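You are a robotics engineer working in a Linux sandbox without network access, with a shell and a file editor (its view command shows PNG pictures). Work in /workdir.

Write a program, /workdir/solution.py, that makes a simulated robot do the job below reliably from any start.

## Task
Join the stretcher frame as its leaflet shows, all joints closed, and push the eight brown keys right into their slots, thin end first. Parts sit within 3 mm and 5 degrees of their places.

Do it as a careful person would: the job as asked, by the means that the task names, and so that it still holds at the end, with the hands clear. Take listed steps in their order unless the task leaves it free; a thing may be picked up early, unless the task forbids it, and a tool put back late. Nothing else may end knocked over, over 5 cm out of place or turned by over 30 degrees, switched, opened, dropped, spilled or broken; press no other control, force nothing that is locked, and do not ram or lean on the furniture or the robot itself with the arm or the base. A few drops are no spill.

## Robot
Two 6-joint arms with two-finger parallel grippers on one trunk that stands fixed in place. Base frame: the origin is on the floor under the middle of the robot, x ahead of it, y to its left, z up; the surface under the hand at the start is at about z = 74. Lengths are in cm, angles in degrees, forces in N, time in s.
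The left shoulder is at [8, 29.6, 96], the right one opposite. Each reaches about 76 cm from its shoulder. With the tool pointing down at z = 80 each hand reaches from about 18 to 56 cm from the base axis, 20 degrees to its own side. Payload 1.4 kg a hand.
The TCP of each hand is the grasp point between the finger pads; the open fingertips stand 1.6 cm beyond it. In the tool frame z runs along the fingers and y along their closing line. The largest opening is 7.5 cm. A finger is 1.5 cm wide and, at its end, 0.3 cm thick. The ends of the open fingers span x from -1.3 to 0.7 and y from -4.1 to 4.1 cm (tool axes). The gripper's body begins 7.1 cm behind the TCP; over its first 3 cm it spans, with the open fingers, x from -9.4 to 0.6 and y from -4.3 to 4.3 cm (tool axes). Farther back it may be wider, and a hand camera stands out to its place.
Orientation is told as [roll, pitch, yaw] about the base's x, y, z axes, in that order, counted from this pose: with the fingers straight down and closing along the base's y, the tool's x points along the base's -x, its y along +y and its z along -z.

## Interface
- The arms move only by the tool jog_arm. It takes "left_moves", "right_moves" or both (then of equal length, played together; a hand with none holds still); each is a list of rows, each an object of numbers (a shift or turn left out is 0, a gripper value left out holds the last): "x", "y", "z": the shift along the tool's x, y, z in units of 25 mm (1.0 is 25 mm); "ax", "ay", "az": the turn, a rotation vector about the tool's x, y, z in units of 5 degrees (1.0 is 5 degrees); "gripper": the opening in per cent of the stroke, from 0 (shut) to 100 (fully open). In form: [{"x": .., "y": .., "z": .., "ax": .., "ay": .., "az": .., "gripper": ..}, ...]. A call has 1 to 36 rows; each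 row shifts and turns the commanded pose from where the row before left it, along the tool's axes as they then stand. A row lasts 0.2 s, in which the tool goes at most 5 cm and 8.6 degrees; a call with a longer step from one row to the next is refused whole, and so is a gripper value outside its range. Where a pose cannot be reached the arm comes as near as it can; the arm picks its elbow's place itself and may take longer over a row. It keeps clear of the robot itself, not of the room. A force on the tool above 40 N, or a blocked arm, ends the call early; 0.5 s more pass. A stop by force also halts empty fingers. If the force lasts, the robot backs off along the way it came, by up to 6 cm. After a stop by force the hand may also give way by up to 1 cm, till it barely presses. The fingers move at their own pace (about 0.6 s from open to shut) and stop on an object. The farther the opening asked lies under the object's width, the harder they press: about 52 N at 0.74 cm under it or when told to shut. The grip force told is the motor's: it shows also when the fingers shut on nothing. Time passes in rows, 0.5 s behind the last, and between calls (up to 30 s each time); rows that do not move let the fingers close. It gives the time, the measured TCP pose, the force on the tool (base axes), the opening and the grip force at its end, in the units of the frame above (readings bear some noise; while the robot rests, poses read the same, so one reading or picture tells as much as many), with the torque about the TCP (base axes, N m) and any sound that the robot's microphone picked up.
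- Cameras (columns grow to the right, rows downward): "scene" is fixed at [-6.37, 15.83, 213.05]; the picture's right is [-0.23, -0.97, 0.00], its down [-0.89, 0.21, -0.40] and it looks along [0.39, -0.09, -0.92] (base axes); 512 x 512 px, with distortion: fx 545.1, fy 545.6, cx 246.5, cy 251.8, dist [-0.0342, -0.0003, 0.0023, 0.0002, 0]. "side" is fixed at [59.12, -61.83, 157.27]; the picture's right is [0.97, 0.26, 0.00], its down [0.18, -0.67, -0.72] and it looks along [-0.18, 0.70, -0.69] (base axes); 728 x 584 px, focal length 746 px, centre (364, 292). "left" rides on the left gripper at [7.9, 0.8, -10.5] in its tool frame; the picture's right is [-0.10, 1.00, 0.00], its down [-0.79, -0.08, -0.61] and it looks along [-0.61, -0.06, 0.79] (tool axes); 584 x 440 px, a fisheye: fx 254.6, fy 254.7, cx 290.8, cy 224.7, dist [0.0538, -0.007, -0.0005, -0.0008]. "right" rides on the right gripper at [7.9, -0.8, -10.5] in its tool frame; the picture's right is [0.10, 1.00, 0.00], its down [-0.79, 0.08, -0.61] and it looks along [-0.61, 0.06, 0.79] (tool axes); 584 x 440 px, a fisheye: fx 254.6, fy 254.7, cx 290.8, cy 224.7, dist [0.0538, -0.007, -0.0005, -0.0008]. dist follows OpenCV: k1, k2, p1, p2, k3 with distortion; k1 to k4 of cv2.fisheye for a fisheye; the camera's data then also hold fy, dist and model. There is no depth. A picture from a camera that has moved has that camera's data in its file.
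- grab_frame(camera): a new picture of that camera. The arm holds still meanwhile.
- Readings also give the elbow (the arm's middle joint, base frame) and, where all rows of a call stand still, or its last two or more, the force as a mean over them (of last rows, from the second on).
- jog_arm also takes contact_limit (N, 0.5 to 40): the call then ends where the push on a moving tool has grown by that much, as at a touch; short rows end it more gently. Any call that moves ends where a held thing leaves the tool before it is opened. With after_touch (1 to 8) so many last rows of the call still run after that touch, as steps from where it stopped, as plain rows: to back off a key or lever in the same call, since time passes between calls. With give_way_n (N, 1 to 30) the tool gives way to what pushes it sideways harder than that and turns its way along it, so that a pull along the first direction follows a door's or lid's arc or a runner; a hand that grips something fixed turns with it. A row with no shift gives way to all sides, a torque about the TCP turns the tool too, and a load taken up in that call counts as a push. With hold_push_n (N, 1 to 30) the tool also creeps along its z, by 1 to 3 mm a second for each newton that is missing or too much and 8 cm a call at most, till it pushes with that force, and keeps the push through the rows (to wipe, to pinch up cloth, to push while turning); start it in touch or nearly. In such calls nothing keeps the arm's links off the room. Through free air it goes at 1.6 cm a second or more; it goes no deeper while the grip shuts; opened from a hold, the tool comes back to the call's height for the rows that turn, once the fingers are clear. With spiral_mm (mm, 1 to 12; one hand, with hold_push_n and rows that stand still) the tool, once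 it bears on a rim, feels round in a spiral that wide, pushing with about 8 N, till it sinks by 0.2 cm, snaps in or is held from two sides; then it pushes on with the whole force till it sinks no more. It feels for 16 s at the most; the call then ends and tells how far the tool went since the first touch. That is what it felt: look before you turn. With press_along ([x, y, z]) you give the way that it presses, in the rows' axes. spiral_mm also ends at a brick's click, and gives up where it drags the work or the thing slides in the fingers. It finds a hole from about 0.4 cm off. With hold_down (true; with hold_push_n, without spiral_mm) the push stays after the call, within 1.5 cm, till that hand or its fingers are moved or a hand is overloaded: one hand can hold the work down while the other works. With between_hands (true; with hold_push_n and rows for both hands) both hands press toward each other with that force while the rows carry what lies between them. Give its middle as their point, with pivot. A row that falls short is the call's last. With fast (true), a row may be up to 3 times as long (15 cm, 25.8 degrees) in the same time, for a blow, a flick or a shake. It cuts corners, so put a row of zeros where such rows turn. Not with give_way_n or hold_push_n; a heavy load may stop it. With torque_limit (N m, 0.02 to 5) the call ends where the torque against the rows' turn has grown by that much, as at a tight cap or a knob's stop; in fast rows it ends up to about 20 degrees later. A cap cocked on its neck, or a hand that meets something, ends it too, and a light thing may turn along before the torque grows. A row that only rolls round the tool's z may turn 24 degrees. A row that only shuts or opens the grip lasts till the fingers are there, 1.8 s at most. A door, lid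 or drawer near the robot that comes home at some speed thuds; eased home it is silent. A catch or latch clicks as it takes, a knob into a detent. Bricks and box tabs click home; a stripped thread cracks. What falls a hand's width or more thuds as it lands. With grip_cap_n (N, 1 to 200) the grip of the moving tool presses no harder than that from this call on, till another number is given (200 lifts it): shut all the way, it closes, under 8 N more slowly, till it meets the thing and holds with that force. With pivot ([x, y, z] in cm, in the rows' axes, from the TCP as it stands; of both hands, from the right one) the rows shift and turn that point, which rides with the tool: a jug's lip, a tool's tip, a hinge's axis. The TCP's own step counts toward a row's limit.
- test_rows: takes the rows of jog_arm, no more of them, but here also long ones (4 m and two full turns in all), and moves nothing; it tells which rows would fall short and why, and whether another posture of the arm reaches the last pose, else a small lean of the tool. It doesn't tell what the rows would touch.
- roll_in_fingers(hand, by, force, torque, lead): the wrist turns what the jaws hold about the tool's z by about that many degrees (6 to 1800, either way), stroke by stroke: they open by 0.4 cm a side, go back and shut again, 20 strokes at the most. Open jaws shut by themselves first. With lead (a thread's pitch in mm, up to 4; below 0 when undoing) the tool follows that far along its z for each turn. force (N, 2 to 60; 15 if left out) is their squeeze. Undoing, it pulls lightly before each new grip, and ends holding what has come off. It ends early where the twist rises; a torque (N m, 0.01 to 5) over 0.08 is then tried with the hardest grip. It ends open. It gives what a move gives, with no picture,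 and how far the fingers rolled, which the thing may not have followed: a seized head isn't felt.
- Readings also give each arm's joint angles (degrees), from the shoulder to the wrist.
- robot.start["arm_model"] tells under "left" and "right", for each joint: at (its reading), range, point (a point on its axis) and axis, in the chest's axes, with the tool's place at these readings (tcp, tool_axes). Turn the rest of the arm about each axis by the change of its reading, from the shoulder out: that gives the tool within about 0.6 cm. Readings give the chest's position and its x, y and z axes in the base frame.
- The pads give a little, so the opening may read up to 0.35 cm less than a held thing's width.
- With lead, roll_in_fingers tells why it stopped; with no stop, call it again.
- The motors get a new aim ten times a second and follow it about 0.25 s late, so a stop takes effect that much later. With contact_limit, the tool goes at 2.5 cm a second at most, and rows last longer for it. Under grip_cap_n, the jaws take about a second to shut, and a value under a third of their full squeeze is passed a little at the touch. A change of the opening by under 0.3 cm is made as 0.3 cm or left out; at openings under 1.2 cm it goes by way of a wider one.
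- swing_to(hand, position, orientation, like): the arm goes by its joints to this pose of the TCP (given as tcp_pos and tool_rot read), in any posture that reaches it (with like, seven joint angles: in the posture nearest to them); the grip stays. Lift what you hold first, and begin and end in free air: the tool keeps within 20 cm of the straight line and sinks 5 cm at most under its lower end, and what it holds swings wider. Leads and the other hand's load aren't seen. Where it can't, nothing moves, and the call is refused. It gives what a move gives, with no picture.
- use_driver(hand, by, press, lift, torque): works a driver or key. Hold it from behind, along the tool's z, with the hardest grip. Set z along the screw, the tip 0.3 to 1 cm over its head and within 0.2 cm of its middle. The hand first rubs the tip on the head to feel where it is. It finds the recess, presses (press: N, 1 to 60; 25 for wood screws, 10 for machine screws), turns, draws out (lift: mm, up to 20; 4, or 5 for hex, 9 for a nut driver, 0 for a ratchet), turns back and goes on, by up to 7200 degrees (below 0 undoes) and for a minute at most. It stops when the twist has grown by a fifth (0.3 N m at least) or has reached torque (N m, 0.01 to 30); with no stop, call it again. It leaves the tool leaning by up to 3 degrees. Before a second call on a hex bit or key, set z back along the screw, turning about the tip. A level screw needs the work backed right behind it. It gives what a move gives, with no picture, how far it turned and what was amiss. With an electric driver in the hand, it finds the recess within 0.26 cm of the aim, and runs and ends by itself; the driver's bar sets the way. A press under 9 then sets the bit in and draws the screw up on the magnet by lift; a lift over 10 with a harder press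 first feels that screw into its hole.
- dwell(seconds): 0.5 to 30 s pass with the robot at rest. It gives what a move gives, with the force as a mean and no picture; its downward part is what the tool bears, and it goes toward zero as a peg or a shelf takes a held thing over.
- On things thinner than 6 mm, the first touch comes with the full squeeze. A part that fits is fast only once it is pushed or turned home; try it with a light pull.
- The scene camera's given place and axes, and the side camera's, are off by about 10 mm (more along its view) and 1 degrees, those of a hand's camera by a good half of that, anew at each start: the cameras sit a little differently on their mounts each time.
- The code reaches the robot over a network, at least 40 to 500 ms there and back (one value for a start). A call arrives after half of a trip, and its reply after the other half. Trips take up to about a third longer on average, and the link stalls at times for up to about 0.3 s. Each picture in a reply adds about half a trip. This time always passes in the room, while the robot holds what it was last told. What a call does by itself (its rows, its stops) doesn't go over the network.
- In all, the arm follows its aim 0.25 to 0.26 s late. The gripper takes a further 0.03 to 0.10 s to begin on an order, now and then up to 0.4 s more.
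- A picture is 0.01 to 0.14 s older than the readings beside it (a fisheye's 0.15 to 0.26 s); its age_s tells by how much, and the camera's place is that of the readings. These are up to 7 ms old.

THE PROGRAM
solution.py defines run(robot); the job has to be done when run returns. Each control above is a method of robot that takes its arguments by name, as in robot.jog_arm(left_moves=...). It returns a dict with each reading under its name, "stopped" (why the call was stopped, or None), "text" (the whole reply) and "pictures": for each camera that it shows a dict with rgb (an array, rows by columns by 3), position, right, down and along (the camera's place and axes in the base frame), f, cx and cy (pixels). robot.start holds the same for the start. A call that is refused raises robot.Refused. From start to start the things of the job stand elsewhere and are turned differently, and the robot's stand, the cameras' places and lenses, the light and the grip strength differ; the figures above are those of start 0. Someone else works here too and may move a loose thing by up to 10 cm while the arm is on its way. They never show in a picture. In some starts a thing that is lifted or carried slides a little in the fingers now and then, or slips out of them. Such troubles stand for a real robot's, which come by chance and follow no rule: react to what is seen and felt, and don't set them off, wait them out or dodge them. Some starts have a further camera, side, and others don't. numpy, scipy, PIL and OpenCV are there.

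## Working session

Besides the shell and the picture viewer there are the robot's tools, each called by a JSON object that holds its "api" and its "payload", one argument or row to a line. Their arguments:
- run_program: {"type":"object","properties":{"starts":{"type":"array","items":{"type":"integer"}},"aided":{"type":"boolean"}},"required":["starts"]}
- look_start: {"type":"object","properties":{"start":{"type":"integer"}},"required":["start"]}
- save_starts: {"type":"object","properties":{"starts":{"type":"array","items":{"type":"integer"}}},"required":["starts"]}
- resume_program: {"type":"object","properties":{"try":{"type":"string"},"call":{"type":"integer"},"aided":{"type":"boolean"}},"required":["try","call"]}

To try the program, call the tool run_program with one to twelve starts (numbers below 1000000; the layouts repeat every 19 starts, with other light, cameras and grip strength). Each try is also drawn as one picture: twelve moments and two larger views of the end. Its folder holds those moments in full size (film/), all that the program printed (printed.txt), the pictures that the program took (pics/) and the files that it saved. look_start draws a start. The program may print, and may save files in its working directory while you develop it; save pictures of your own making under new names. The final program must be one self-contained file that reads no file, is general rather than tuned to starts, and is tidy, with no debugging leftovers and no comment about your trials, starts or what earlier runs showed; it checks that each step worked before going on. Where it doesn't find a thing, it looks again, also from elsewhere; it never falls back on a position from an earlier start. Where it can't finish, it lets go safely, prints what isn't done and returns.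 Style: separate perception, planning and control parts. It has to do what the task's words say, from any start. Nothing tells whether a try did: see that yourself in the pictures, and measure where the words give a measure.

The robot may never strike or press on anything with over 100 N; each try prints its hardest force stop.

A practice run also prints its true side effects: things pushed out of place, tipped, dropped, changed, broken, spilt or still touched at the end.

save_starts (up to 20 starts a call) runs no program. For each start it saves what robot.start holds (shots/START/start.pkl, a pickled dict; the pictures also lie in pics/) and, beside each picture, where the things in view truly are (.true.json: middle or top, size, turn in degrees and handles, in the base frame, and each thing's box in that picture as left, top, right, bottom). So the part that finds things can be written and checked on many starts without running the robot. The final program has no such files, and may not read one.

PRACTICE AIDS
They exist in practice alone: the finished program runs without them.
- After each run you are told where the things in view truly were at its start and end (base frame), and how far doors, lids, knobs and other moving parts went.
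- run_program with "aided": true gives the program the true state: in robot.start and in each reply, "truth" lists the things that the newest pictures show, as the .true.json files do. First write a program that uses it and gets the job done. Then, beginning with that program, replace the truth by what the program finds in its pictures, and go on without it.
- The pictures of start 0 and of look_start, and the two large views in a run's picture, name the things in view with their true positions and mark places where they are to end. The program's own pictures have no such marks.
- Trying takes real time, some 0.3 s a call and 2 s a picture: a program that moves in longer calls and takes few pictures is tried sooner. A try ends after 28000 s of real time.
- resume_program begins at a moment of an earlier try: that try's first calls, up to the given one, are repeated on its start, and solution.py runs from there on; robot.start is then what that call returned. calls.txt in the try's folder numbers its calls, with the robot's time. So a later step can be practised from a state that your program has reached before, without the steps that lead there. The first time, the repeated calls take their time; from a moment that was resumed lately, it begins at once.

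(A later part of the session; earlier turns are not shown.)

```bash
cd /workdir && ls -la . src dev && wc -l src/* dev/*.py && cat src/10_geometry.py src/15_kinematics.py src/20_shapes.py
```

```text
.:
total 92
drwxr-xr-x  8 agent agent  4096 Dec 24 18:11 .
drwxr-xr-x 22 root  root   4096 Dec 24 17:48 ..
drwxr-xr-x  2 agent agent  4096 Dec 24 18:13 dev
-rw-r--r--  1 agent agent   878 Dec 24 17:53 lay.py
drwxr-xr-x  2 agent agent  4096 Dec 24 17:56 pics
drwxr-xr-x  8 agent agent  4096 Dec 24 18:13 runs
drwxr-xr-x 21 agent agent  4096 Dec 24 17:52 shots
-rw-r--r--  1 agent agent 49377 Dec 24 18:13 solution.py
drwxr-xr-x  2 agent agent  4096 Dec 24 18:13 src
drwxr-xr-x  3 agent agent  4096 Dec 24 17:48 start0

dev:
total 84
drwxr-xr-x 2 agent agent 4096 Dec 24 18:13 .
drwxr-xr-x 8 agent agent 4096 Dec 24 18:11 ..
-rw-r--r-- 1 agent agent 1905 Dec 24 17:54 base.py
-rw-r--r-- 1 agent agent  606 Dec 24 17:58 crop.py
-rw-r--r-- 1 agent agent 2082 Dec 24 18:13 devtools.py
-rw-r--r-- 1 agent agent  947 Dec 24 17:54 ex1.py
-rw-r--r-- 1 agent agent 1145 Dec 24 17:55 ex2.py
-rw-r--r-- 1 agent agent 2037 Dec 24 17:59 ex3.py
-rw-r--r-- 1 agent agent 2597 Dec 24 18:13 ex4.py
-rw-r--r-- 1 agent agent 1230 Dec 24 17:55 kin.py
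-rw-r--r-- 1 agent agent 1668 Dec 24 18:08 lib.py
-rw-r--r-- 1 agent agent 3135 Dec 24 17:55 lib0.py
-rw-r--r-- 1 agent agent  635 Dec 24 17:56 mont.py
-rw-r--r-- 1 agent agent  554 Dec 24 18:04 t1.py
-rw-r--r-- 1 agent agent  805 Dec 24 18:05 t2.py
-rw-r--r-- 1 agent agent 1230 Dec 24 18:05 t3.py
-rw-r--r-- 1 agent agent 3467 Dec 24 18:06 t4.py
-rw-r--r-- 1 agent agent 2503 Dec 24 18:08 t5.py
-rw-r--r-- 1 agent agent 1583 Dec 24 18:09 t6.py
-rw-r--r-- 1 agent agent 2089 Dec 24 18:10 t7.py
-rw-r--r-- 1 agent agent  558 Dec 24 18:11 t8.py

src:
total 60
drwxr-xr-x 2 agent agent  4096 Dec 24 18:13 .
drwxr-xr-x 8 agent agent  4096 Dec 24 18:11 ..
-rw-r--r-- 1 agent agent  2586 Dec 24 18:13 10_geometry.py
-rw-r--r-- 1 agent agent  3286 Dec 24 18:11 15_kinematics.py
-rw-r--r-- 1 agent agent  5892 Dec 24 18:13 20_shapes.py
-rw-r--r-- 1 agent agent 15340 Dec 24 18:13 30_edges.py
-rw-r--r-- 1 agent agent 13965 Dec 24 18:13 40_world.py
-rw-r--r-- 1 agent agent  3629 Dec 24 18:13 50_arm.py
  102 src/10_geometry.py
   62 src/15_kinematics.py
  127 src/20_shapes.py
  290 src/30_edges.py
  283 src/40_world.py
   80 src/50_arm.py
   37 dev/base.py
   10 dev/crop.py
   34 dev/devtools.py
   20 dev/ex1.py
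   25 dev/ex2.py
   39 dev/ex3.py
   34 dev/ex4.py
   27 dev/kin.py
   28 dev/lib.py
   64 dev/lib0.py
   11 dev/mont.py
   10 dev/t1.py
   15 dev/t2.py
   24 dev/t3.py
   56 dev/t4.py
   48 dev/t5.py
   24 dev/t6.py
   27 dev/t7.py
   13 dev/t8.py
 1490 total
"""Join a stretcher frame and key its corners with two arms.

Lengths are in cm, angles in degrees, forces in N. Poses are 4 x 4 matrices in the base frame.
The file has five parts: geometry, perception, arm control, planning and the job itself.
"""
import functools
import itertools

import cv2
import numpy as np
from scipy.spatial.transform import Rotation

# ======================================================================================
# Geometry
# ======================================================================================

TABLE_Z = 74.0
UP = np.array([0.0, 0.0, 1.0])
TOOL_DOWN = np.diag([-1.0, 1.0, -1.0])


def rot(vector):
    """Rotation matrix of a rotation vector in degrees."""
    return cv2.Rodrigues(np.radians(np.asarray(vector, float)))[0]


def rot_vector(matrix):
    return Rotation.from_matrix(matrix).as_rotvec(degrees=True)


def pose(position=(0, 0, 0), matrix=None):
    out = np.eye(4)
    out[:3, 3] = position
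    if matrix is not None:
        out[:3, :3] = matrix
    return out


def flat(x, y, z, yaw=0.0):
    """Level pose at a point, turned about the vertical."""
    return pose((x, y, z), rot((0, 0, yaw)))


def inverse(p):
    return pose(-p[:3, :3].T @ p[:3, 3], p[:3, :3].T)


def apply(p, points):
    return np.asarray(points, float) @ p[:3, :3].T + p[:3, 3]


def shifted(p, offset):
    return pose(p[:3, 3] + offset, p[:3, :3])


def nudged(p, step):
    """The pose shifted by step[:3] and turned about its own origin by step[3:]."""
    return pose(p[:3, 3] + step[:3], rot(step[3:]) @ p[:3, :3])


def difference(a, b):
    """The step that nudges b onto a."""
    return np.r_[a[:3, 3] - b[:3, 3], rot_vector(a[:3, :3] @ b[:3, :3].T)]


def yaw_of(p):
    return np.degrees(np.arctan2(p[1, 0], p[0, 0]))


def wrap(angle, period=360.0):
    return (angle + period / 2) % period - period / 2


def unit(v):
    return v / (np.linalg.norm(v, axis=-1, keepdims=True) + 1e-12)


def norm(v):
    return float(np.linalg.norm(v))


def spread_of(*deviations):
    return np.diag(np.square(deviations, dtype=float))


def lever(offset):
    """How a step of one frame moves a frame that is fixed to it at this offset."""
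    out = np.eye(6)
    out[:3, 3:] = np.radians(np.cross(np.eye(3), offset).T)
    return out


def both(matrix):
    """A rotation acting on the shift and on the turn of a step."""
    return np.kron(np.eye(2), matrix)


def angle_about(axis, a, b):
    """The signed angle from a to b about an axis."""
    return np.degrees(np.arctan2(axis @ np.cross(a, b), a @ b - (a @ axis) * (b @ axis)))


class Kinematics:
    """One arm's six joints, from the model that the robot gives."""

    def __init__(self, model, chest):
        used = [i for i, axis in enumerate(model["axis"]) if np.any(axis)]
        self.used = used
        self.at, self.range = np.array(model["at"])[used], np.array(model["range"])[used]
        self.axes = unit(np.array(model["axis"])[used]) @ chest[:3, :3].T
        self.points = apply(chest, np.array(model["point"])[used])
        tool_axes = Rotation.from_matrix(np.array(model["tool_axes"]).T).as_matrix()
        self.tool = chest @ pose(model["tcp"], tool_axes)
        self.base = self.points[0]
        roll = self.axes[5]
        wrist = self.points[5] + roll * ((self.points[4] - self.points[5]) @ roll)
        self.wrist_in_tool = apply(inverse(self.tool), wrist)
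        self.roll_in_tool = self.tool[:3, :3].T @ roll
        self.radial = unit(np.cross(self.axes[1], UP))
        self.chain = [self.in_plane(p) for p in (*self.points[1:4], wrist)]

    def in_plane(self, point):
        return complex((point - self.base) @ self.radial, point[2])

    def forward(self, joints):
        """The tool's pose, and each joint's axis and a point on it."""
        whole, axes, points = np.eye(4), [], []
        for axis, point, turn in zip(self.axes, self.points, joints - self.at):
            axes.append(whole[:3, :3] @ axis)
            points.append(apply(whole, point))
            matrix = rot(axis * turn)
            whole = whole @ pose(point - matrix @ point, matrix)
        return whole @ self.tool, np.array(axes), np.array(points)

    def solve(self, tool):
        """The joint angles for a pose, or None if it is too far away."""
        offset = apply(tool, self.wrist_in_tool) - self.base
        swing = angle_about(self.axes[0], self.radial, offset)
        back = rot(-swing * self.axes[0])
        matrix = back @ tool[:3, :3]
        roll = matrix @ self.roll_in_tool
        pitch = angle_about(self.axes[1], self.axes[5], roll)
        shoulder, elbow, hinge, wrist = self.chain
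        reach = self.in_plane(back @ offset + self.base) + (hinge - wrist) * np.exp(-1j * np.radians(pitch)) - shoulder
        upper, fore = abs(elbow - shoulder), abs(hinge - elbow)
        cosine = (abs(reach) ** 2 + upper ** 2 - fore ** 2) / (2 * upper * abs(reach))
        if abs(cosine) >= 1:
            return None
        upper_arm = upper * np.exp(1j * (np.angle(reach) + np.arccos(cosine)))
        first = -np.degrees(np.angle(upper_arm / (elbow - shoulder)))
        second = -np.degrees(np.angle((reach - upper_arm) / (hinge - elbow)))
        matrix = rot(-pitch * self.axes[1]) @ matrix
        lean = angle_about(self.axes[4], self.axes[5], matrix @ self.roll_in_tool)
        twist = angle_about(self.axes[5], self.tool[:3, 0], (rot(-lean * self.axes[4]) @ matrix)[:, 0])
        return wrap(self.at + (swing, first, wrap(second - first), wrap(pitch - second), lean, twist))

    def margin(self, joints):
        """Degrees left to the nearest joint limit; the elbow counts as at its limit well before it is straight."""
        if joints is None:
            return -90.0
        room = np.minimum(joints - self.range[:, 0], self.range[:, 1] - joints)
        return float(min(room.min(), (joints[2] - 22.0) / 2))


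# ======================================================================================
# Perception: shapes of the parts
# ======================================================================================

BENCH, WOOD, WOOD_SIDE, BROWN, HOLE, FINGER, UNKNOWN = range(7)

BAR_HEIGHT, BAR_WIDTH, BRACE_WIDTH = 3.4, 3.2, 2.6
LONG_HALF, SHORT_HALF, TENON_LENGTH = 20.0, 6.8, 2.2
TENON_WIDTH, TENON_HEIGHT, CHAMFER = 2.2, 1.0, 0.2
CORNER_AT = LONG_HALF - BAR_WIDTH / 2
LONG_SLOT_AT, SHORT_SLOT_AT = 13.2, 3.2
MORTISE_DARK, SLOT_DARK = (2.28, 1.0), (1.54, 0.53)      # the part of each opening that looks dark
KEY_HALF, KEY_THICK, KEY_HEAD, KEY_TIP, KEY_BEVEL = 2.49, 0.5, 1.82, 1.14, 0.14
RACK_HALF, RACK_PLATE, RACK_TOP = (11.0, 7.5), 0.4, 1.62
RAIL_AT, RAIL_WIDTH, RAIL_HALF = 4.0, 2.52, 10.5
BAR_Z = TABLE_Z + BAR_HEIGHT / 2
# Sections of a finger: tool z, from x, to x, inner and outer face counted from the pad.
FINGER_SECTIONS = ((-5.2, -6.55, 0.82, 0.37, 2.32), (-1.12, -2.8, 0.75, 0.05, 0.72),
                   (1.6, -0.52, 0.7, 0.0, 0.28))

BLOCK_FACES = ((0, 1, 3, 2), (4, 5, 7, 6), (0, 1, 5, 4), (2, 3, 7, 6), (0, 2, 6, 4), (1, 3, 7, 5))
BLOCK_EDGES = [(tuple(sorted(set(f) & set(g))), (i, j))
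               for (i, f), (j, g) in itertools.combinations(enumerate(BLOCK_FACES), 2)
               if len(set(f) & set(g)) == 2]


def loft(sections):
    """Convex blocks between rectangles (x, y0, y1, z0, z1) that follow each other along x."""
    rings = [[(x, y, z) for y in (y0, y1) for z in (z0, z1)] for x, y0, y1, z0, z1 in sections]
    return [np.array(a + b, float) for a, b in zip(rings, rings[1:])]


def box(x0, x1, y0, y1, z0, z1):
    return loft([(x0, y0, y1, z0, z1), (x1, y0, y1, z0, z1)])


def taper(sections):
    """Like loft, for centred rectangles (x, width, height)."""
    return loft([(x, -w / 2, w / 2, -h / 2, h / 2) for x, w, h in sections])


class Shape:
    """Convex blocks with a material each, and points along their edges."""

    def __init__(self, groups, spacing=0.2):
        self.corners = np.array([b for blocks, _ in groups for b in blocks])
        self.material = np.array([m for blocks, m in groups for _ in blocks])
        quads = self.corners[:, np.array(BLOCK_FACES)]
        normal = unit(np.cross(quads[:, :, 2] - quads[:, :, 0], quads[:, :, 3] - quads[:, :, 1]))
        outward = quads.mean(2) - self.corners.mean(1)[:, None]
        self.normal = normal * np.sign((normal * outward).sum(-1, keepdims=True))
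        self.offset = (self.normal * quads.mean(2)).sum(-1)
        rows = []
        for block, corners in enumerate(self.corners):
            for (a, b), faces in BLOCK_EDGES:
                length = norm(corners[b] - corners[a])
                count = int(round(length / spacing))
                rows += [(block, a, b, *faces, k, (k + 0.5) / count) for k in range(count)]
        rows = np.array(rows)
        block, a, b, face_a, face_b, self.rank = rows[:, :6].astype(int).T
        self.source = (block, a, b, rows[:, 6:])
        start, end = self.corners[block, a], self.corners[block, b]
        self.points = start + rows[:, 6:] * (end - start)
        self.tangents = unit(end - start)
        self.sides = np.stack([self.normal[block, face_a], self.normal[block, face_b]], 1)
        self.spacing = spacing


def hole(at, size):
    """A dark opening in a bar's inner face; its lower lip is lit."""
    width, height = size
    return box(at - width / 2, at + width / 2, BAR_WIDTH / 2 - 0.02, BAR_WIDTH / 2 + 0.003,
               0.055 - height / 2, 0.055 + height / 2)


def long_shape():
    """x runs along the bar, y out of the face with the mortises, z up."""
    holes = hole(0, MORTISE_DARK)
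    for s in (-1, 1):
        holes += hole(s * CORNER_AT, MORTISE_DARK) + hole(s * LONG_SLOT_AT, SLOT_DARK)
    body = taper([(-LONG_HALF, BAR_WIDTH, BAR_HEIGHT), (LONG_HALF, BAR_WIDTH, BAR_HEIGHT)])
    return Shape([(body, WOOD), (holes, HOLE)])


def short_shape(width, slots):
    """x runs along the bar, y out of the face with the key slots, z up."""
    blocks = taper([(-SHORT_HALF, width, BAR_HEIGHT), (SHORT_HALF, width, BAR_HEIGHT)])
    w, h, end = TENON_WIDTH, TENON_HEIGHT, SHORT_HALF + TENON_LENGTH
    holes = []
    for s in (-1, 1):
        blocks += taper([(s * SHORT_HALF, w, h), (s * (end - CHAMFER), w, h),
                         (s * end, w - 2 * CHAMFER, h - 2 * CHAMFER)])
        if slots:
            holes += hole(s * SHORT_SLOT_AT, SLOT_DARK)
    return Shape([(blocks, WOOD), (holes, HOLE)])


def key_shape():
    """x points to the thin end, z up."""
    return Shape([(taper([(-KEY_HALF, KEY_HEAD, KEY_THICK), (KEY_HALF - KEY_BEVEL, KEY_TIP, KEY_THICK),
                          (KEY_HALF, KEY_TIP - 2.4 * KEY_BEVEL, KEY_THICK - 2 * KEY_BEVEL)]), BROWN)], 0.1)


def rack_shape():
    """x runs along the rails; the origin lies on the bench."""
    blocks = box(-RACK_HALF[0], RACK_HALF[0], -RACK_HALF[1], RACK_HALF[1], 0, RACK_PLATE)
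    for y in (-RAIL_AT, RAIL_AT):
        blocks += box(-RAIL_HALF, RAIL_HALF, y - RAIL_WIDTH / 2, y + RAIL_WIDTH / 2, RACK_PLATE, RACK_TOP)
    return Shape([(blocks, WOOD)])


@functools.cache
def gripper_shape(opening, margin=0.0):
    """The fingers and the gripper's body in the tool frame."""
    fingers = []
    for s in (-1, 1):
        rings = [(z + margin, x0 - margin, x1 + margin, s * (opening / 2 + inner - margin),
                  s * (opening / 2 + outer + margin)) for z, x0, x1, inner, outer in FINGER_SECTIONS]
        fingers += [b[:, [1, 2, 0]] for b in loft(rings)]
    base = FINGER_SECTIONS[0][0] + 0.3
    reach = max(opening / 2 + 3.0, 5.2)
    roots = [box(-9.4, 1.0, *sorted((s * (opening / 2 - 0.1), s * (opening / 2 + 3.0))), -7.0, base)[0]
             for s in (-1, 1)]
    body = box(-9.4, 1.2, -reach, reach, -20.0, -5.9)
    return Shape([(fingers, FINGER), (roots + body, UNKNOWN)], 0.1)
```

```bash
cd /workdir && cat src/30_edges.py src/40_world.py
```

```text
# ======================================================================================
# Perception: fitting shapes to the edges in a picture
# ======================================================================================

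# How bright and how red each material looks, on a rough scale.
LOOK_BRIGHT = np.array([0.0, 0.5, -0.4, -0.7, -1.6, -1.6, 0.0])
LOOK_RED = np.array([-1.0, 0.4, 0.3, 1.0, 0.5, 0.0, 0.0])
GAMMA = 1.4        # brings pixel values near to the scale on which the lens blurs


class Body:
    """A shape at a pose."""

    def __init__(self, shape, where, rides=False, traced=True):
        self.shape, self.pose = shape, where
        self.rides = rides          # the pose is told in the camera's frame
        self.traced = traced        # False: it only hides other things
        self.shown = self.matched = 0

    @property
    def share(self):
        """How much of its outline was found in the last picture."""
        return self.matched / max(self.shown, 1)


class View:
    """One picture with its lens and the pose that the camera is believed to have."""

    def __init__(self, picture, where=None):
        self.rgb = np.asarray(picture["rgb"], np.float32)
        self.focal = np.array([picture["f"], picture.get("fy", picture["f"])], float)
        self.centre = np.array([picture["cx"], picture["cy"]], float)
        self.dist = np.array(picture.get("dist", np.zeros(5)), float)
        self.fisheye = picture.get("model") == "fisheye"
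        axes = np.stack([picture["right"], picture["down"], picture["along"]], 1)
        self.told = pose(picture["position"], Rotation.from_matrix(axes).as_matrix())
        self.pose = self.told if where is None else where
        lit = cv2.blur(self.rgb.max(2), (5, 5)) > 9
        self.usable = cv2.erode(cv2.morphologyEx(lit.astype(np.uint8), cv2.MORPH_CLOSE, np.ones((15, 15))),
                                np.ones((13, 13)), borderValue=0) > 0

    def pixels(self, local):
        """Picture points of points in the camera's frame."""
        x, y, z = np.moveaxis(local, -1, 0)
        k = self.dist
        if self.fisheye:
            r = np.hypot(x, y) + 1e-9
            t = np.minimum(np.arctan2(r, z), 1.7)
            t2 = t * t
            scale = t * (1 + t2 * (k[0] + t2 * (k[1] + t2 * (k[2] + t2 * k[3])))) / r
            u, v = x * scale, y * scale
        else:
            z = np.maximum(z, 1e-3)
            x, y = np.clip(x / z, -1.2, 1.2), np.clip(y / z, -1.2, 1.2)
            r2 = x * x + y * y
            scale = 1 + r2 * (k[0] + r2 * (k[1] + r2 * k[4]))
            u = x * scale + 2 * k[2] * x * y + k[3] * (r2 + 2 * x * x)
            v = y * scale + 2 * k[3] * x * y + k[2] * (r2 + 2 * y * y)
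        return np.stack([u, v], -1) * self.focal + self.centre

    def project(self, points):
        return self.pixels(apply(inverse(self.pose), points))

    def inside(self, pixels):
        rows, columns = self.usable.shape
        u = np.clip(np.rint(pixels[..., 0]).astype(int), 0, columns - 1)
        v = np.clip(np.rint(pixels[..., 1]).astype(int), 0, rows - 1)
        return self.usable[v, u]

    def local(self, body):
        return body.pose if body.rides else inverse(self.pose) @ body.pose


def sample(image, pixels):
    """Values of an image at an array of picture points."""
    grid = pixels.reshape(pixels.shape[0], -1, 2).astype(np.float32)
    values = cv2.remap(image, grid, None, cv2.INTER_LINEAR, borderMode=cv2.BORDER_REPLICATE)
    return values.reshape(pixels.shape[:-1] + image.shape[2:])


def cast(view, bodies, rays):
    """For unit rays in the camera's frame: the distance, body and look of what each one meets."""
    distance = np.full(len(rays), np.inf)
    owner = np.full(len(rays), -1)
    look = np.full(len(rays), BENCH)
    up = view.pose[2, :3]
    for index, body in enumerate(bodies):
        shape, place = body.shape, view.local(body)
        corners = apply(place, shape.corners.reshape(-1, 3))
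        middle = corners.mean(0)
        radius = np.linalg.norm(corners - middle, axis=1).max()
        near = np.flatnonzero(np.linalg.norm(np.cross(rays, middle), axis=1) < radius)
        if not len(near):
            continue
        normal = shape.normal @ place[:3, :3].T
        slope = np.einsum("bfk,nk->nbf", normal, rays[near])
        reach = (shape.offset + normal @ place[:3, 3]) / np.where(np.abs(slope) < 1e-9, 1e-9, slope)
        entries = np.where(slope < 0, reach, -np.inf)
        enter, leave = entries.max(2), np.where(slope < 0, np.inf, reach).min(2)
        enter = np.where((enter < leave) & (enter > 0), enter, np.inf)
        block = enter.argmin(1)
        rows = np.arange(len(near))
        first = enter[rows, block]
        material = shape.material[block]
        upright = normal[block, entries[rows, block].argmax(1)] @ up < 0.5
        material = np.where((material == WOOD) & upright, WOOD_SIDE, material)
        closer = first < distance[near]
        hit = near[closer]
        distance[hit], owner[hit], look[hit] = first[closer], index, material[closer]
    return distance, owner, look


class Outline:
    """The points on edges of the bodies that should show in a view, with the looks on both sides."""

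    def __init__(self, view, bodies, pitch=4.0):
        found = []
        for index, body in enumerate(bodies):
            if not body.traced:
                continue
            shape, place = body.shape, view.local(body)
            points = apply(place, shape.points)
            tangents = shape.tangents @ place[:3, :3].T
            facing = (np.einsum("nsk,nk->ns", shape.sides @ place[:3, :3].T, points) < 0).any(1)
            pixels = view.pixels(points)
            along = view.pixels(points + shape.spacing * tangents) - pixels
            every = 2 ** np.clip(np.rint(np.log2(pitch / (np.linalg.norm(along, axis=1) + 1e-6))), 0, 6)
            keep = np.flatnonzero(facing & view.inside(pixels) & ((shape.rank + every // 2) % every == 0))
            found.append((np.full(len(keep), index), keep, points[keep], tangents[keep], along[keep]))
        body, number, points, tangents, along = (np.concatenate(column) for column in zip(*found))
        depth = np.linalg.norm(points, axis=1)
        across = unit(np.cross(points, tangents)) * (depth / view.focal[0])[:, None]
        normals = unit(along[:, ::-1] * (1, -1))
        normals *= np.sign(((view.pixels(points + across) - view.pixels(points)) * normals).sum(1))[:, None]
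        offsets = np.array([-0.3, 0.3, -2.0, 2.0])[:, None, None]
        distance, owner, look = (a.reshape(4, -1) for a in
                                 cast(view, bodies, unit(points + offsets * across).reshape(-1, 3)))
        own = ((owner[:2] == body) & (np.abs(distance[:2] - depth) < 0.02 * depth)).any(0)
        covered = (distance[:2] < 0.98 * depth).any(0) | ((distance[2:] < 0.98 * depth) & (owner[2:] != body)).any(0)
        bright = LOOK_BRIGHT[look[1]] - LOOK_BRIGHT[look[0]]
        red = LOOK_RED[look[1]] - LOOK_RED[look[0]]
        on_bench = (look[:2] == BENCH).any(0) & ~(look[:2] == FINGER).any(0)
        keep = own & ~covered & (look[0] != look[1]) & ~(look == UNKNOWN).any(0)
        self.body, self.number, self.normals = body[keep], number[keep], normals[keep]
        self.looks = look[:2, keep]
        self.clean = (look[:2] == look[2:]).all(0)[keep]
        self.signature = unit(np.stack([np.where(on_bench, 0.25, 1.0) * bright, red], 1))[keep]

    def points(self, view, bodies):
        """The outline in the camera's frame, at the present poses."""
        out = np.zeros((len(self.body), 3))
        for index in np.unique(self.body):
            mine = self.body == index
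            out[mine] = apply(view.local(bodies[index]), bodies[index].shape.points[self.number[mine]])
        return out


def trace(view, outline, pixels, reach):
    """Looks along each normal for the expected step in colour; gives its offset and whether it is there."""
    offsets = np.arange(-reach - 3.0, reach + 3.01, 0.5)
    along = outline.normals[:, ::-1] * (1, -1)
    grid = (pixels[:, None, None] + offsets[None, :, None, None] * outline.normals[:, None, None]
            + np.array([-1.5, -0.5, 0.5, 1.5])[None, None, :, None] * along[:, None, None])
    colour = sample(view.rgb, grid).mean(2)
    logs = np.log(colour + 10)
    bright, red = logs[..., :2].mean(2), 3.5 * (logs[..., 0] - logs[..., 1])
    signal = outline.signature[:, :1] * bright + outline.signature[:, 1:] * red
    step = (signal[:, 6:] + signal[:, 5:-1] - signal[:, 1:-5] - signal[:, :-6])[:, 3:-3] / 2
    middle = offsets[6:-6]
    peak = np.ones_like(step, bool)
    peak[:, 1:] &= step[:, 1:] >= step[:, :-1]
    peak[:, :-1] &= step[:, :-1] >= step[:, 1:]
    merit = np.sqrt(np.maximum(step, 0)) * peak * (1 - 0.5 * (middle / reach) ** 2)
    best = merit.argmax(1)
    rows = np.arange(len(best))
    found = (step[rows, best] > 0.13) & (best > 0) & (best < len(middle) - 1)
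    window = colour[rows[:, None], best[:, None] + 6 + np.arange(-4, 5)] ** GAMMA
    mix = np.stack([window[..., :2].mean(2), 3.0 * (window[..., 0] - window[..., 1])], 2)
    rise = np.einsum("nsk,nk->ns", np.diff(mix, axis=1), mix[:, -1] - mix[:, 0])
    rise = np.maximum(rise - 0.3 * rise.max(1, keepdims=True), 0)
    fine = rise @ (0.5 * np.arange(-3.5, 4)) / (rise.sum(1) + 1e-9)
    return middle[best] + fine, found


def fit(view, bodies, free=(), covariance=None, reaches=(8, 5, 3, 2), start=None):
    """Moves the free things (the view or bodies) until the outlines lie on the picture's edges.

    covariance tells how far they may stray from start, their poses as first believed. Each body is
    told how many of its outline points should show and how many matched. Gives the new covariance
    and the outline.
    """
    start = start or [thing.pose.copy() for thing in free]
    prior = np.linalg.inv(covariance) if free else np.zeros((0, 0))
    normal = prior
    for reach in reaches:
        outline = Outline(view, bodies, 4.0 if reach < 5 else 7.0)
        if len(outline.body) < 4:
            error, found = np.zeros(len(outline.body)), np.zeros(len(outline.body), bool)
            break
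        points = outline.points(view, bodies)
        pixels = view.pixels(points)
        offset, found = trace(view, outline, pixels, reach)
        target = pixels + offset[:, None] * outline.normals
        riding = np.array([body.rides for body in bodies])[outline.body]
        for scale in (0.6 * reach, 0.35 * reach, 0.2 * reach):
            error = ((target - pixels) * outline.normals).sum(1)
            if not free:
                break
            slope = np.stack([((view.pixels(points + 0.01 * e) - pixels) * outline.normals).sum(1) * 100
                              for e in np.eye(3)], 1)
            jacobian = np.zeros((len(points), len(prior)))
            for k, thing in enumerate(free):
                if thing is view:
                    mine, origin, sign, axes = ~riding, 0.0, -1, view.pose[:3, :3]
                else:
                    mine, origin, sign = outline.body == bodies.index(thing), view.local(thing)[:3, 3], 1
                    axes = np.eye(3) if thing.rides else view.pose[:3, :3]
                jacobian[mine, 6 * k:6 * k + 3] = sign * slope[mine] @ axes.T
                jacobian[mine, 6 * k + 3:6 * k + 6] = sign * np.radians(
                    np.cross(points[mine] - origin, slope[mine]) @ axes.T)
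            weight = found * np.where(outline.clean, 1.0, 0.4) / (1 + (error / max(scale, 0.5)) ** 2) ** 2
            weight /= max(0.8, 0.3 * reach) ** 2
            drift = np.concatenate([difference(thing.pose, p) for thing, p in zip(free, start)])
            normal = prior + jacobian.T @ (weight[:, None] * jacobian)
            step = np.linalg.solve(normal, jacobian.T @ (weight * error) - prior @ drift)
            for k, thing in enumerate(free):
                thing.pose = nudged(thing.pose, step[6 * k:6 * k + 6])
            points = outline.points(view, bodies)
            pixels = view.pixels(points)
        outline.target, outline.found = target, found
    good = found & (np.abs(error) < 1.0)
    for index, body in enumerate(bodies):
        body.shown, body.matched = int((outline.body == index).sum()), int(good[outline.body == index].sum())
    outline.error, outline.good = error, good
    return np.linalg.inv(normal), outline


def ramp(values, low, high):
    return np.clip((values - low) / (high - low), 0, 1)


class Colours:
    """Maps of how much each pixel looks like bench, pale wood or a brown key, judged against the bench's hue."""

    def __init__(self, view):
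        smooth = cv2.GaussianBlur(view.rgb, (0, 0), 0.8)
        logs = np.log(smooth + 5)
        red, yellow = logs[..., 0] - logs[..., 1], logs[..., 1] - logs[..., 2]
        green = (red < -0.03) & (yellow > 0) & (smooth[..., 1] > 70) & view.usable
        counts, edges = np.histogram(red[green], np.arange(-0.35, 0, 0.02))
        green &= np.abs(red - edges[counts.argmax()] - 0.01) < 0.04
        if not green.any():
            green = view.usable
        self.red, self.yellow = red - np.median(red[green]), yellow - np.median(yellow[green])
        self.bright = logs[..., 1] - np.median(logs[..., 1][green])
        lit = ramp(smooth.max(2), 25, 50) * view.usable
        self.bench = (lit * ramp(-np.abs(self.red + 0.02), -0.13, -0.07) * ramp(self.yellow, -0.12, -0.06)).astype(np.float32)
        self.wood = (lit * ramp(self.red, 0.05, 0.12) * ramp(self.yellow, -0.06, 0.02)).astype(np.float32)
        self.key = (lit * ramp(self.red - 0.6 * self.yellow, 0.22, 0.3) * ramp(-self.bright, 0.05, 0.25)).astype(np.float32)


def align(view, colours, bodies, group, spread, pivot):
    """Searches widely for the motion of a group of bodies that makes their outline part wood from bench.

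    The group is shifted, and turned about the pivot, within the spread. Gives the motion as a pose.
    """
    outline = Outline(view, bodies, 8.0)
    pairs = np.sort(outline.looks, axis=0)
    use = (pairs[0] == BENCH) & (pairs[1] <= BROWN) & np.array([b in group for b in bodies])[outline.body]
    if use.sum() < 12:
        return np.eye(4)
    points = apply(view.pose, outline.points(view, bodies)[use])
    inward = outline.normals[use] * np.where(outline.looks[0, use] == BENCH, 1, -1)[:, None]
    contrast = colours.wood - colours.bench
    random = np.random.default_rng(0)
    spread = np.maximum(spread, 1e-4)
    steps, width = np.zeros((1, 6)), spread.copy()
    for count, blur in ((1200, 7), (500, 6), (400, 5), (300, 4), (300, 3), (300, 2.5), (200, 2), (200, 2)):
        blur = blur if view.fisheye else max(blur / 2, 1.5)
        image = cv2.GaussianBlur(contrast, (0, 0), blur)
        drawn = steps[random.integers(len(steps), size=count)] + random.normal(size=(count, 6)) * width
        steps = np.vstack([steps, drawn])
        turns = Rotation.from_rotvec(-steps[:, 3:], degrees=True).as_matrix()
        pixels = view.project((points - pivot) @ turns + pivot + steps[:, None, :3])
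        score = (sample(image, pixels + blur * inward) - sample(image, pixels - blur * inward)).mean(1)
        steps = steps[np.argsort(0.003 * ((steps / spread) ** 2).sum(1) - score)[:12]]
        width = width * 0.6
    return pose(pivot + steps[0, :3], rot(steps[0, 3:])) @ pose(-pivot)


# ======================================================================================
# Perception: one Kalman filter over the arms' errors, the fixed camera and the parts
# ======================================================================================

HANDS = ("left", "right")
ON_BENCH = (0.0, 0.0, 0.003, 0.02, 0.02, 0.0)


class Thing(Body):
    """A part that the filter follows. While a hand holds it, grip is its pose in that tool's frame."""

    def __init__(self, kind, shape, where):
        super().__init__(shape, where)
        self.kind = kind
        self.holder = self.grip = self.state = None


class HandModel:
    """Where a tool truly is, as a linear function of unknown joint offsets, sag, play and mounting errors."""

    SPREAD = np.concatenate([[0.8, 0.8, 0.8, 1.6, 1.6, 1.6],      # joint offsets
                             [0.05, 0.06, 0.3, 0.3],              # sag under gravity
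                             [0.04] * 6,                          # play
                             [0.15, 0.15, 0.15, 0.3, 0.3, 0.3],   # tool
                             [1.0, 1.0, 0.3, 0.2, 0.2, 0.9],      # arm's base
                             [0.06, 0.06],                        # link lengths
                             [0.05, 0.05, 0.04, 0.1, 0.1, 0.1]])  # what changes from place to place

    def __init__(self, kinematics):
        self.kinematics = kinematics
        self.values = np.zeros(len(self.SPREAD))
        self.values[10:16] = -0.06
        self.play = np.zeros(6)
        self.joints = self.reading = self.state = None
        self.mount = None
        self.opening = 7.5

    def follow(self, joints):
        """Notes on which side of its play each joint lies."""
        if self.joints is not None:
            self.play = np.clip(self.play + (joints - self.joints) / 0.1, -1, 1)
        self.joints = joints

    def effects(self, reading, joints):
        _, axes, points = self.kinematics.forward(joints)
        tcp, matrix = reading[:3, 3], reading[:3, :3]
        turns = np.vstack([np.radians(np.cross(axes, tcp - points).T), axes.T])
        loads = (((points[1] + points[2]) / 2, 1.3, 1), ((points[2] + points[3]) / 2, 1.0, 2),
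                 (points[4], 0.6, 3), (apply(reading, (-4, 0, -10)), 1.0, 5))
        torque = [sum(mass * axes[j] @ np.cross(centre - points[j], -0.0981 * UP)
                      for centre, mass, last in loads if j <= last) for j in range(1, 5)]
        links = np.vstack([unit(np.diff(points[1:4], axis=0)).T, np.zeros((3, 2))])
        return np.hstack([turns, turns[:, 1:5] * torque, turns * self.play, both(matrix),
                          lever(tcp - points[0]), links, np.eye(6)])

    @property
    def tool(self):
        return nudged(self.reading, self.effects(self.reading, self.joints) @ self.values)

    def reading_for(self, tool):
        """The reading at which the tool will truly have this pose, and its joint angles (None: out of reach)."""
        reading, joints = tool, self.joints
        for _ in range(3):
            solved = self.kinematics.solve(reading)
            joints = joints if solved is None else solved
            reading = nudged(tool, -self.effects(reading, joints) @ self.values)
        return reading, self.kinematics.solve(reading)

    def bulk(self):
        """Rough shapes of the whole arm, to know what it hides from other cameras."""
        _, _, points = self.kinematics.forward(self.joints)
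        tool = self.tool
        bodies = [Body(gripper_shape(round(self.opening, 1), 0.3), tool, traced=False),
                  Body(WRIST_SHAPE, tool, traced=False)]
        for a, b in zip(points[1:3], points[2:4]):
            x = unit(b - a)
            y = unit(np.cross(UP, x))
            bodies.append(Body(LINK_SHAPE, pose((a + b) / 2, np.stack([x, y, np.cross(x, y)], 1)), traced=False))
        return bodies


WRIST_SHAPE = Shape([(box(-11, 2, -6, 6, -28, -12) + box(0, 10, -2.5, 2.5, -16, -8.5), UNKNOWN)], 5.0)
LINK_SHAPE = Shape([(box(-17, 17, -4.5, 4.5, -5, 5), UNKNOWN)], 5.0)


class World:
    """What is believed about the arms and the parts, with one joint covariance."""

    def __init__(self, start):
        self.covariance = np.zeros((0, 0))
        chest = pose(start["chest position"], Rotation.from_matrix(np.array(start["chest axes"]).T).as_matrix())
        self.hands = {name: HandModel(Kinematics(start["arm_model"][name], chest)) for name in HANDS}
        for hand in self.hands.values():
            hand.state = self.extend(spread_of(*hand.SPREAD))
        self.scene_pose = View(start["pictures"]["scene"]).told
        self.scene_state = self.extend(spread_of(0.8, 0.8, 1.3, 0.7, 0.7, 0.7))
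        self.things = []
        self.read(start)

    def extend(self, block):
        old, new = len(self.covariance), len(block)
        self.covariance = np.pad(self.covariance, (0, new))
        self.covariance[old:, old:] = block
        return slice(old, old + new)

    def add(self, thing, spread):
        thing.state = self.extend(spread_of(*spread))
        self.things.append(thing)
        return thing

    def read(self, readings):
        """Takes in the readings after a move."""
        for name, hand in self.hands.items():
            turn = Rotation.from_euler("xyz", readings[name + "_tool_rot"], degrees=True).as_matrix()
            reading = pose(readings[name + "_tcp_pos"], turn @ TOOL_DOWN)
            if hand.reading is not None:
                step = difference(reading, hand.reading)
                kept = np.exp(-norm(step[:3]) / 8 - norm(step[3:]) / 25)
                local = slice(hand.state.stop - 6, hand.state.stop)
                hand.values[-6:] *= kept
                self.covariance[local] *= kept
                self.covariance[:, local] *= kept
                self.covariance[local, local] += (1 - kept ** 2) * spread_of(*hand.SPREAD[-6:])
            joints = hand.kinematics.solve(reading)
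            if joints is None or hand.kinematics.margin(joints) < 0:
                joints = np.array(readings[name + "_joint angles"])[hand.kinematics.used]
            hand.reading, hand.opening = reading, readings[name + "_grip_width"]
            hand.follow(joints)
        self.carry()

    def carry(self):
        for thing in self.things:
            if thing.holder:
                thing.pose = thing.holder.tool @ thing.grip

    def through_hand(self, hand, point):
        """How the state moves a frame that rides on a tool."""
        rows = np.zeros((6, len(self.covariance)))
        rows[:, hand.state] = lever(point - hand.tool[:3, 3]) @ hand.effects(hand.reading, hand.joints)
        return rows

    def dependence(self, thing):
        """How the state moves a thing."""
        if thing.holder is None:
            return np.eye(len(self.covariance))[thing.state]
        rows = self.through_hand(thing.holder, thing.pose[:3, 3])
        rows[:, thing.state] = both(thing.holder.tool[:3, :3])
        return rows

    def deviation(self, thing):
        rows = self.dependence(thing)
        return np.sqrt(np.diag(rows @ self.covariance @ rows.T))

    def restate(self, thing, rows):
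        change = np.eye(len(self.covariance))
        change[thing.state] = rows
        self.covariance = change @ self.covariance @ change.T

    def attach(self, things, hand):
        for thing in things:
            rows = self.dependence(thing) - self.through_hand(hand, thing.pose[:3, 3])
            self.restate(thing, both(hand.tool[:3, :3].T) @ rows)
            thing.holder, thing.grip = hand, inverse(hand.tool) @ thing.pose

    def detach(self, things):
        for thing in things:
            if thing.holder:
                self.restate(thing, self.dependence(thing))
                thing.holder = thing.grip = None

    def loosen(self, things, spread, frame=None):
        """The things may have moved together by this spread, told in a frame (else about their middle)."""
        if frame is None:
            frame = pose(np.mean([t.pose[:3, 3] for t in things], 0))
        effect = np.zeros((len(self.covariance), 6))
        for thing in things:
            axes = thing.holder.tool[:3, :3].T if thing.holder else np.eye(3)
            effect[thing.state] = both(axes) @ lever(thing.pose[:3, 3] - frame[:3, 3]) @ both(frame[:3, :3])
        self.covariance += effect @ spread_of(*spread) @ effect.T

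    def put(self, thing, where, spread):
        """Forgets what was known of a loose thing's pose and takes this one."""
        self.covariance[thing.state] = self.covariance[:, thing.state] = 0
        self.covariance[thing.state, thing.state] = spread_of(*spread)
        thing.pose, thing.holder, thing.grip = where, None, None

    def correct(self, step):
        for hand in self.hands.values():
            hand.values += step[hand.state]
        self.scene_pose = nudged(self.scene_pose, step[self.scene_state])
        for thing in self.things:
            if thing.holder:
                thing.grip = nudged(thing.grip, step[thing.state])
            else:
                thing.pose = nudged(thing.pose, step[thing.state])
        self.carry()

    def measure(self, rows, surprise, spread):
        """Takes in a direct measurement: rows times the state's error is surprise."""
        gain = self.covariance @ rows.T @ np.linalg.inv(rows @ self.covariance @ rows.T + spread_of(*spread))
        self.covariance = self.covariance - gain @ rows @ self.covariance
        self.correct(gain @ surprise)

    def rest(self, things, height=BAR_Z):
        """These things lie level at this height."""
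        for thing in things:
            level = flat(*thing.pose[:2, 3], height, yaw_of(thing.pose))
            self.measure(self.dependence(thing)[2:5], difference(level, thing.pose)[2:5], (0.005, 0.05, 0.05))

    def calibrate_mount(self, name, picture):
        """Finds how the hand's camera sits on the tool from the outline of the fingers."""
        hand, view = self.hands[name], View(picture)
        fingers = Body(gripper_shape(round(hand.opening, 1)), inverse(view.told) @ hand.reading, rides=True)
        nominal = fingers.pose
        if hand.mount is not None:
            fingers.pose = inverse(hand.mount)
        fit(view, [fingers], [fingers], spread_of(0.5, 0.5, 0.7, 0.3, 0.3, 0.3),
            (25, 15, 8, 4, 2, 2) if hand.mount is None else (6, 4, 2, 2), [nominal])
        hand.mount = inverse(fingers.pose)
        return fingers.share

    def view_of(self, camera, picture):
        """The view, how the state moves its camera, and the bodies that only hide things from it."""
        covers = [b for name, hand in self.hands.items() if name != camera for b in hand.bulk()]
        if camera not in self.hands:
            return View(picture, self.scene_pose), np.eye(len(self.covariance))[self.scene_state], covers
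        hand = self.hands[camera]
        view = View(picture, hand.tool @ hand.mount)
        own = Body(gripper_shape(round(hand.opening, 1), 0.05), inverse(hand.mount), rides=True, traced=False)
        return view, self.through_hand(hand, view.pose[:3, 3]), covers + [own]

    def observe(self, camera, picture):
        """Takes in a picture. Gives the view and the things that should show in it but aren't where believed."""
        view, camera_rows, covers = self.view_of(camera, picture)
        believed = {thing: thing.pose for thing in [view] + self.things}
        colours = Colours(view)
        bodies = self.things + covers
        sway = np.sqrt(np.diag(camera_rows @ self.covariance @ camera_rows.T))
        if sway[3:].max() > 0.5 and self.things:
            pivot = self.hands[camera].tool[:3, 3] if view.fisheye else view.pose[:3, 3]
            loose = [thing for thing in self.things if not thing.holder]
            view.pose = inverse(align(view, colours, bodies, loose, 1.3 * sway, pivot)) @ view.pose
        aligned = view.pose
        counts = np.bincount(Outline(view, bodies).body, minlength=len(bodies))
        seen = [thing for thing, count in zip(self.things, counts) if count >= 6]
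        astray = []
        for thing in self.things:
            thing.traced = thing in seen
        while seen:
            free = [view] + seen
            rows = np.vstack([camera_rows] + [self.dependence(thing) for thing in seen])
            blur = 1.0 if view.fisheye else 4.0
            noise = np.concatenate([(0.01, 0.01, 0.01, 0.03, 0.03, 0.03)] +
                                   [blur * np.array((0.012, 0.012, 0.008, 0.08, 0.08, 0.08))] * len(seen))
            prior = rows @ self.covariance @ rows.T + spread_of(*noise)
            reaches = (12, 8, 5, 3, 2) if view.fisheye else (5, 3, 2, 2)
            after, view.outline = fit(view, bodies, free, prior, reaches, [believed[thing] for thing in free])
            step = np.concatenate([difference(thing.pose, believed[thing]) for thing in free])
            for thing in seen:
                thing.pose = believed[thing]
            poor = [thing for thing in seen if thing.share < 0.55 and thing.shown >= 6]
            if not poor:
                gain = self.covariance @ rows.T @ np.linalg.inv(prior)
                self.covariance = self.covariance - gain @ (prior - after) @ gain.T
                self.covariance = (self.covariance + self.covariance.T) / 2
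                self.correct(gain @ step)
                break
            tally = {thing: (thing.shown, thing.matched) for thing in poor}
            astray += tally.items()
            seen = [thing for thing in seen if thing not in poor]
            view.pose = aligned
            for thing in poor:
                thing.traced = False
        for thing in self.things:
            if thing not in seen:
                thing.shown = thing.matched = 0
            thing.traced = True
        for thing, counts in astray:
            thing.shown, thing.matched = counts
        view.colours, view.bodies = colours, bodies
        return view, [thing for thing, _ in astray]
```

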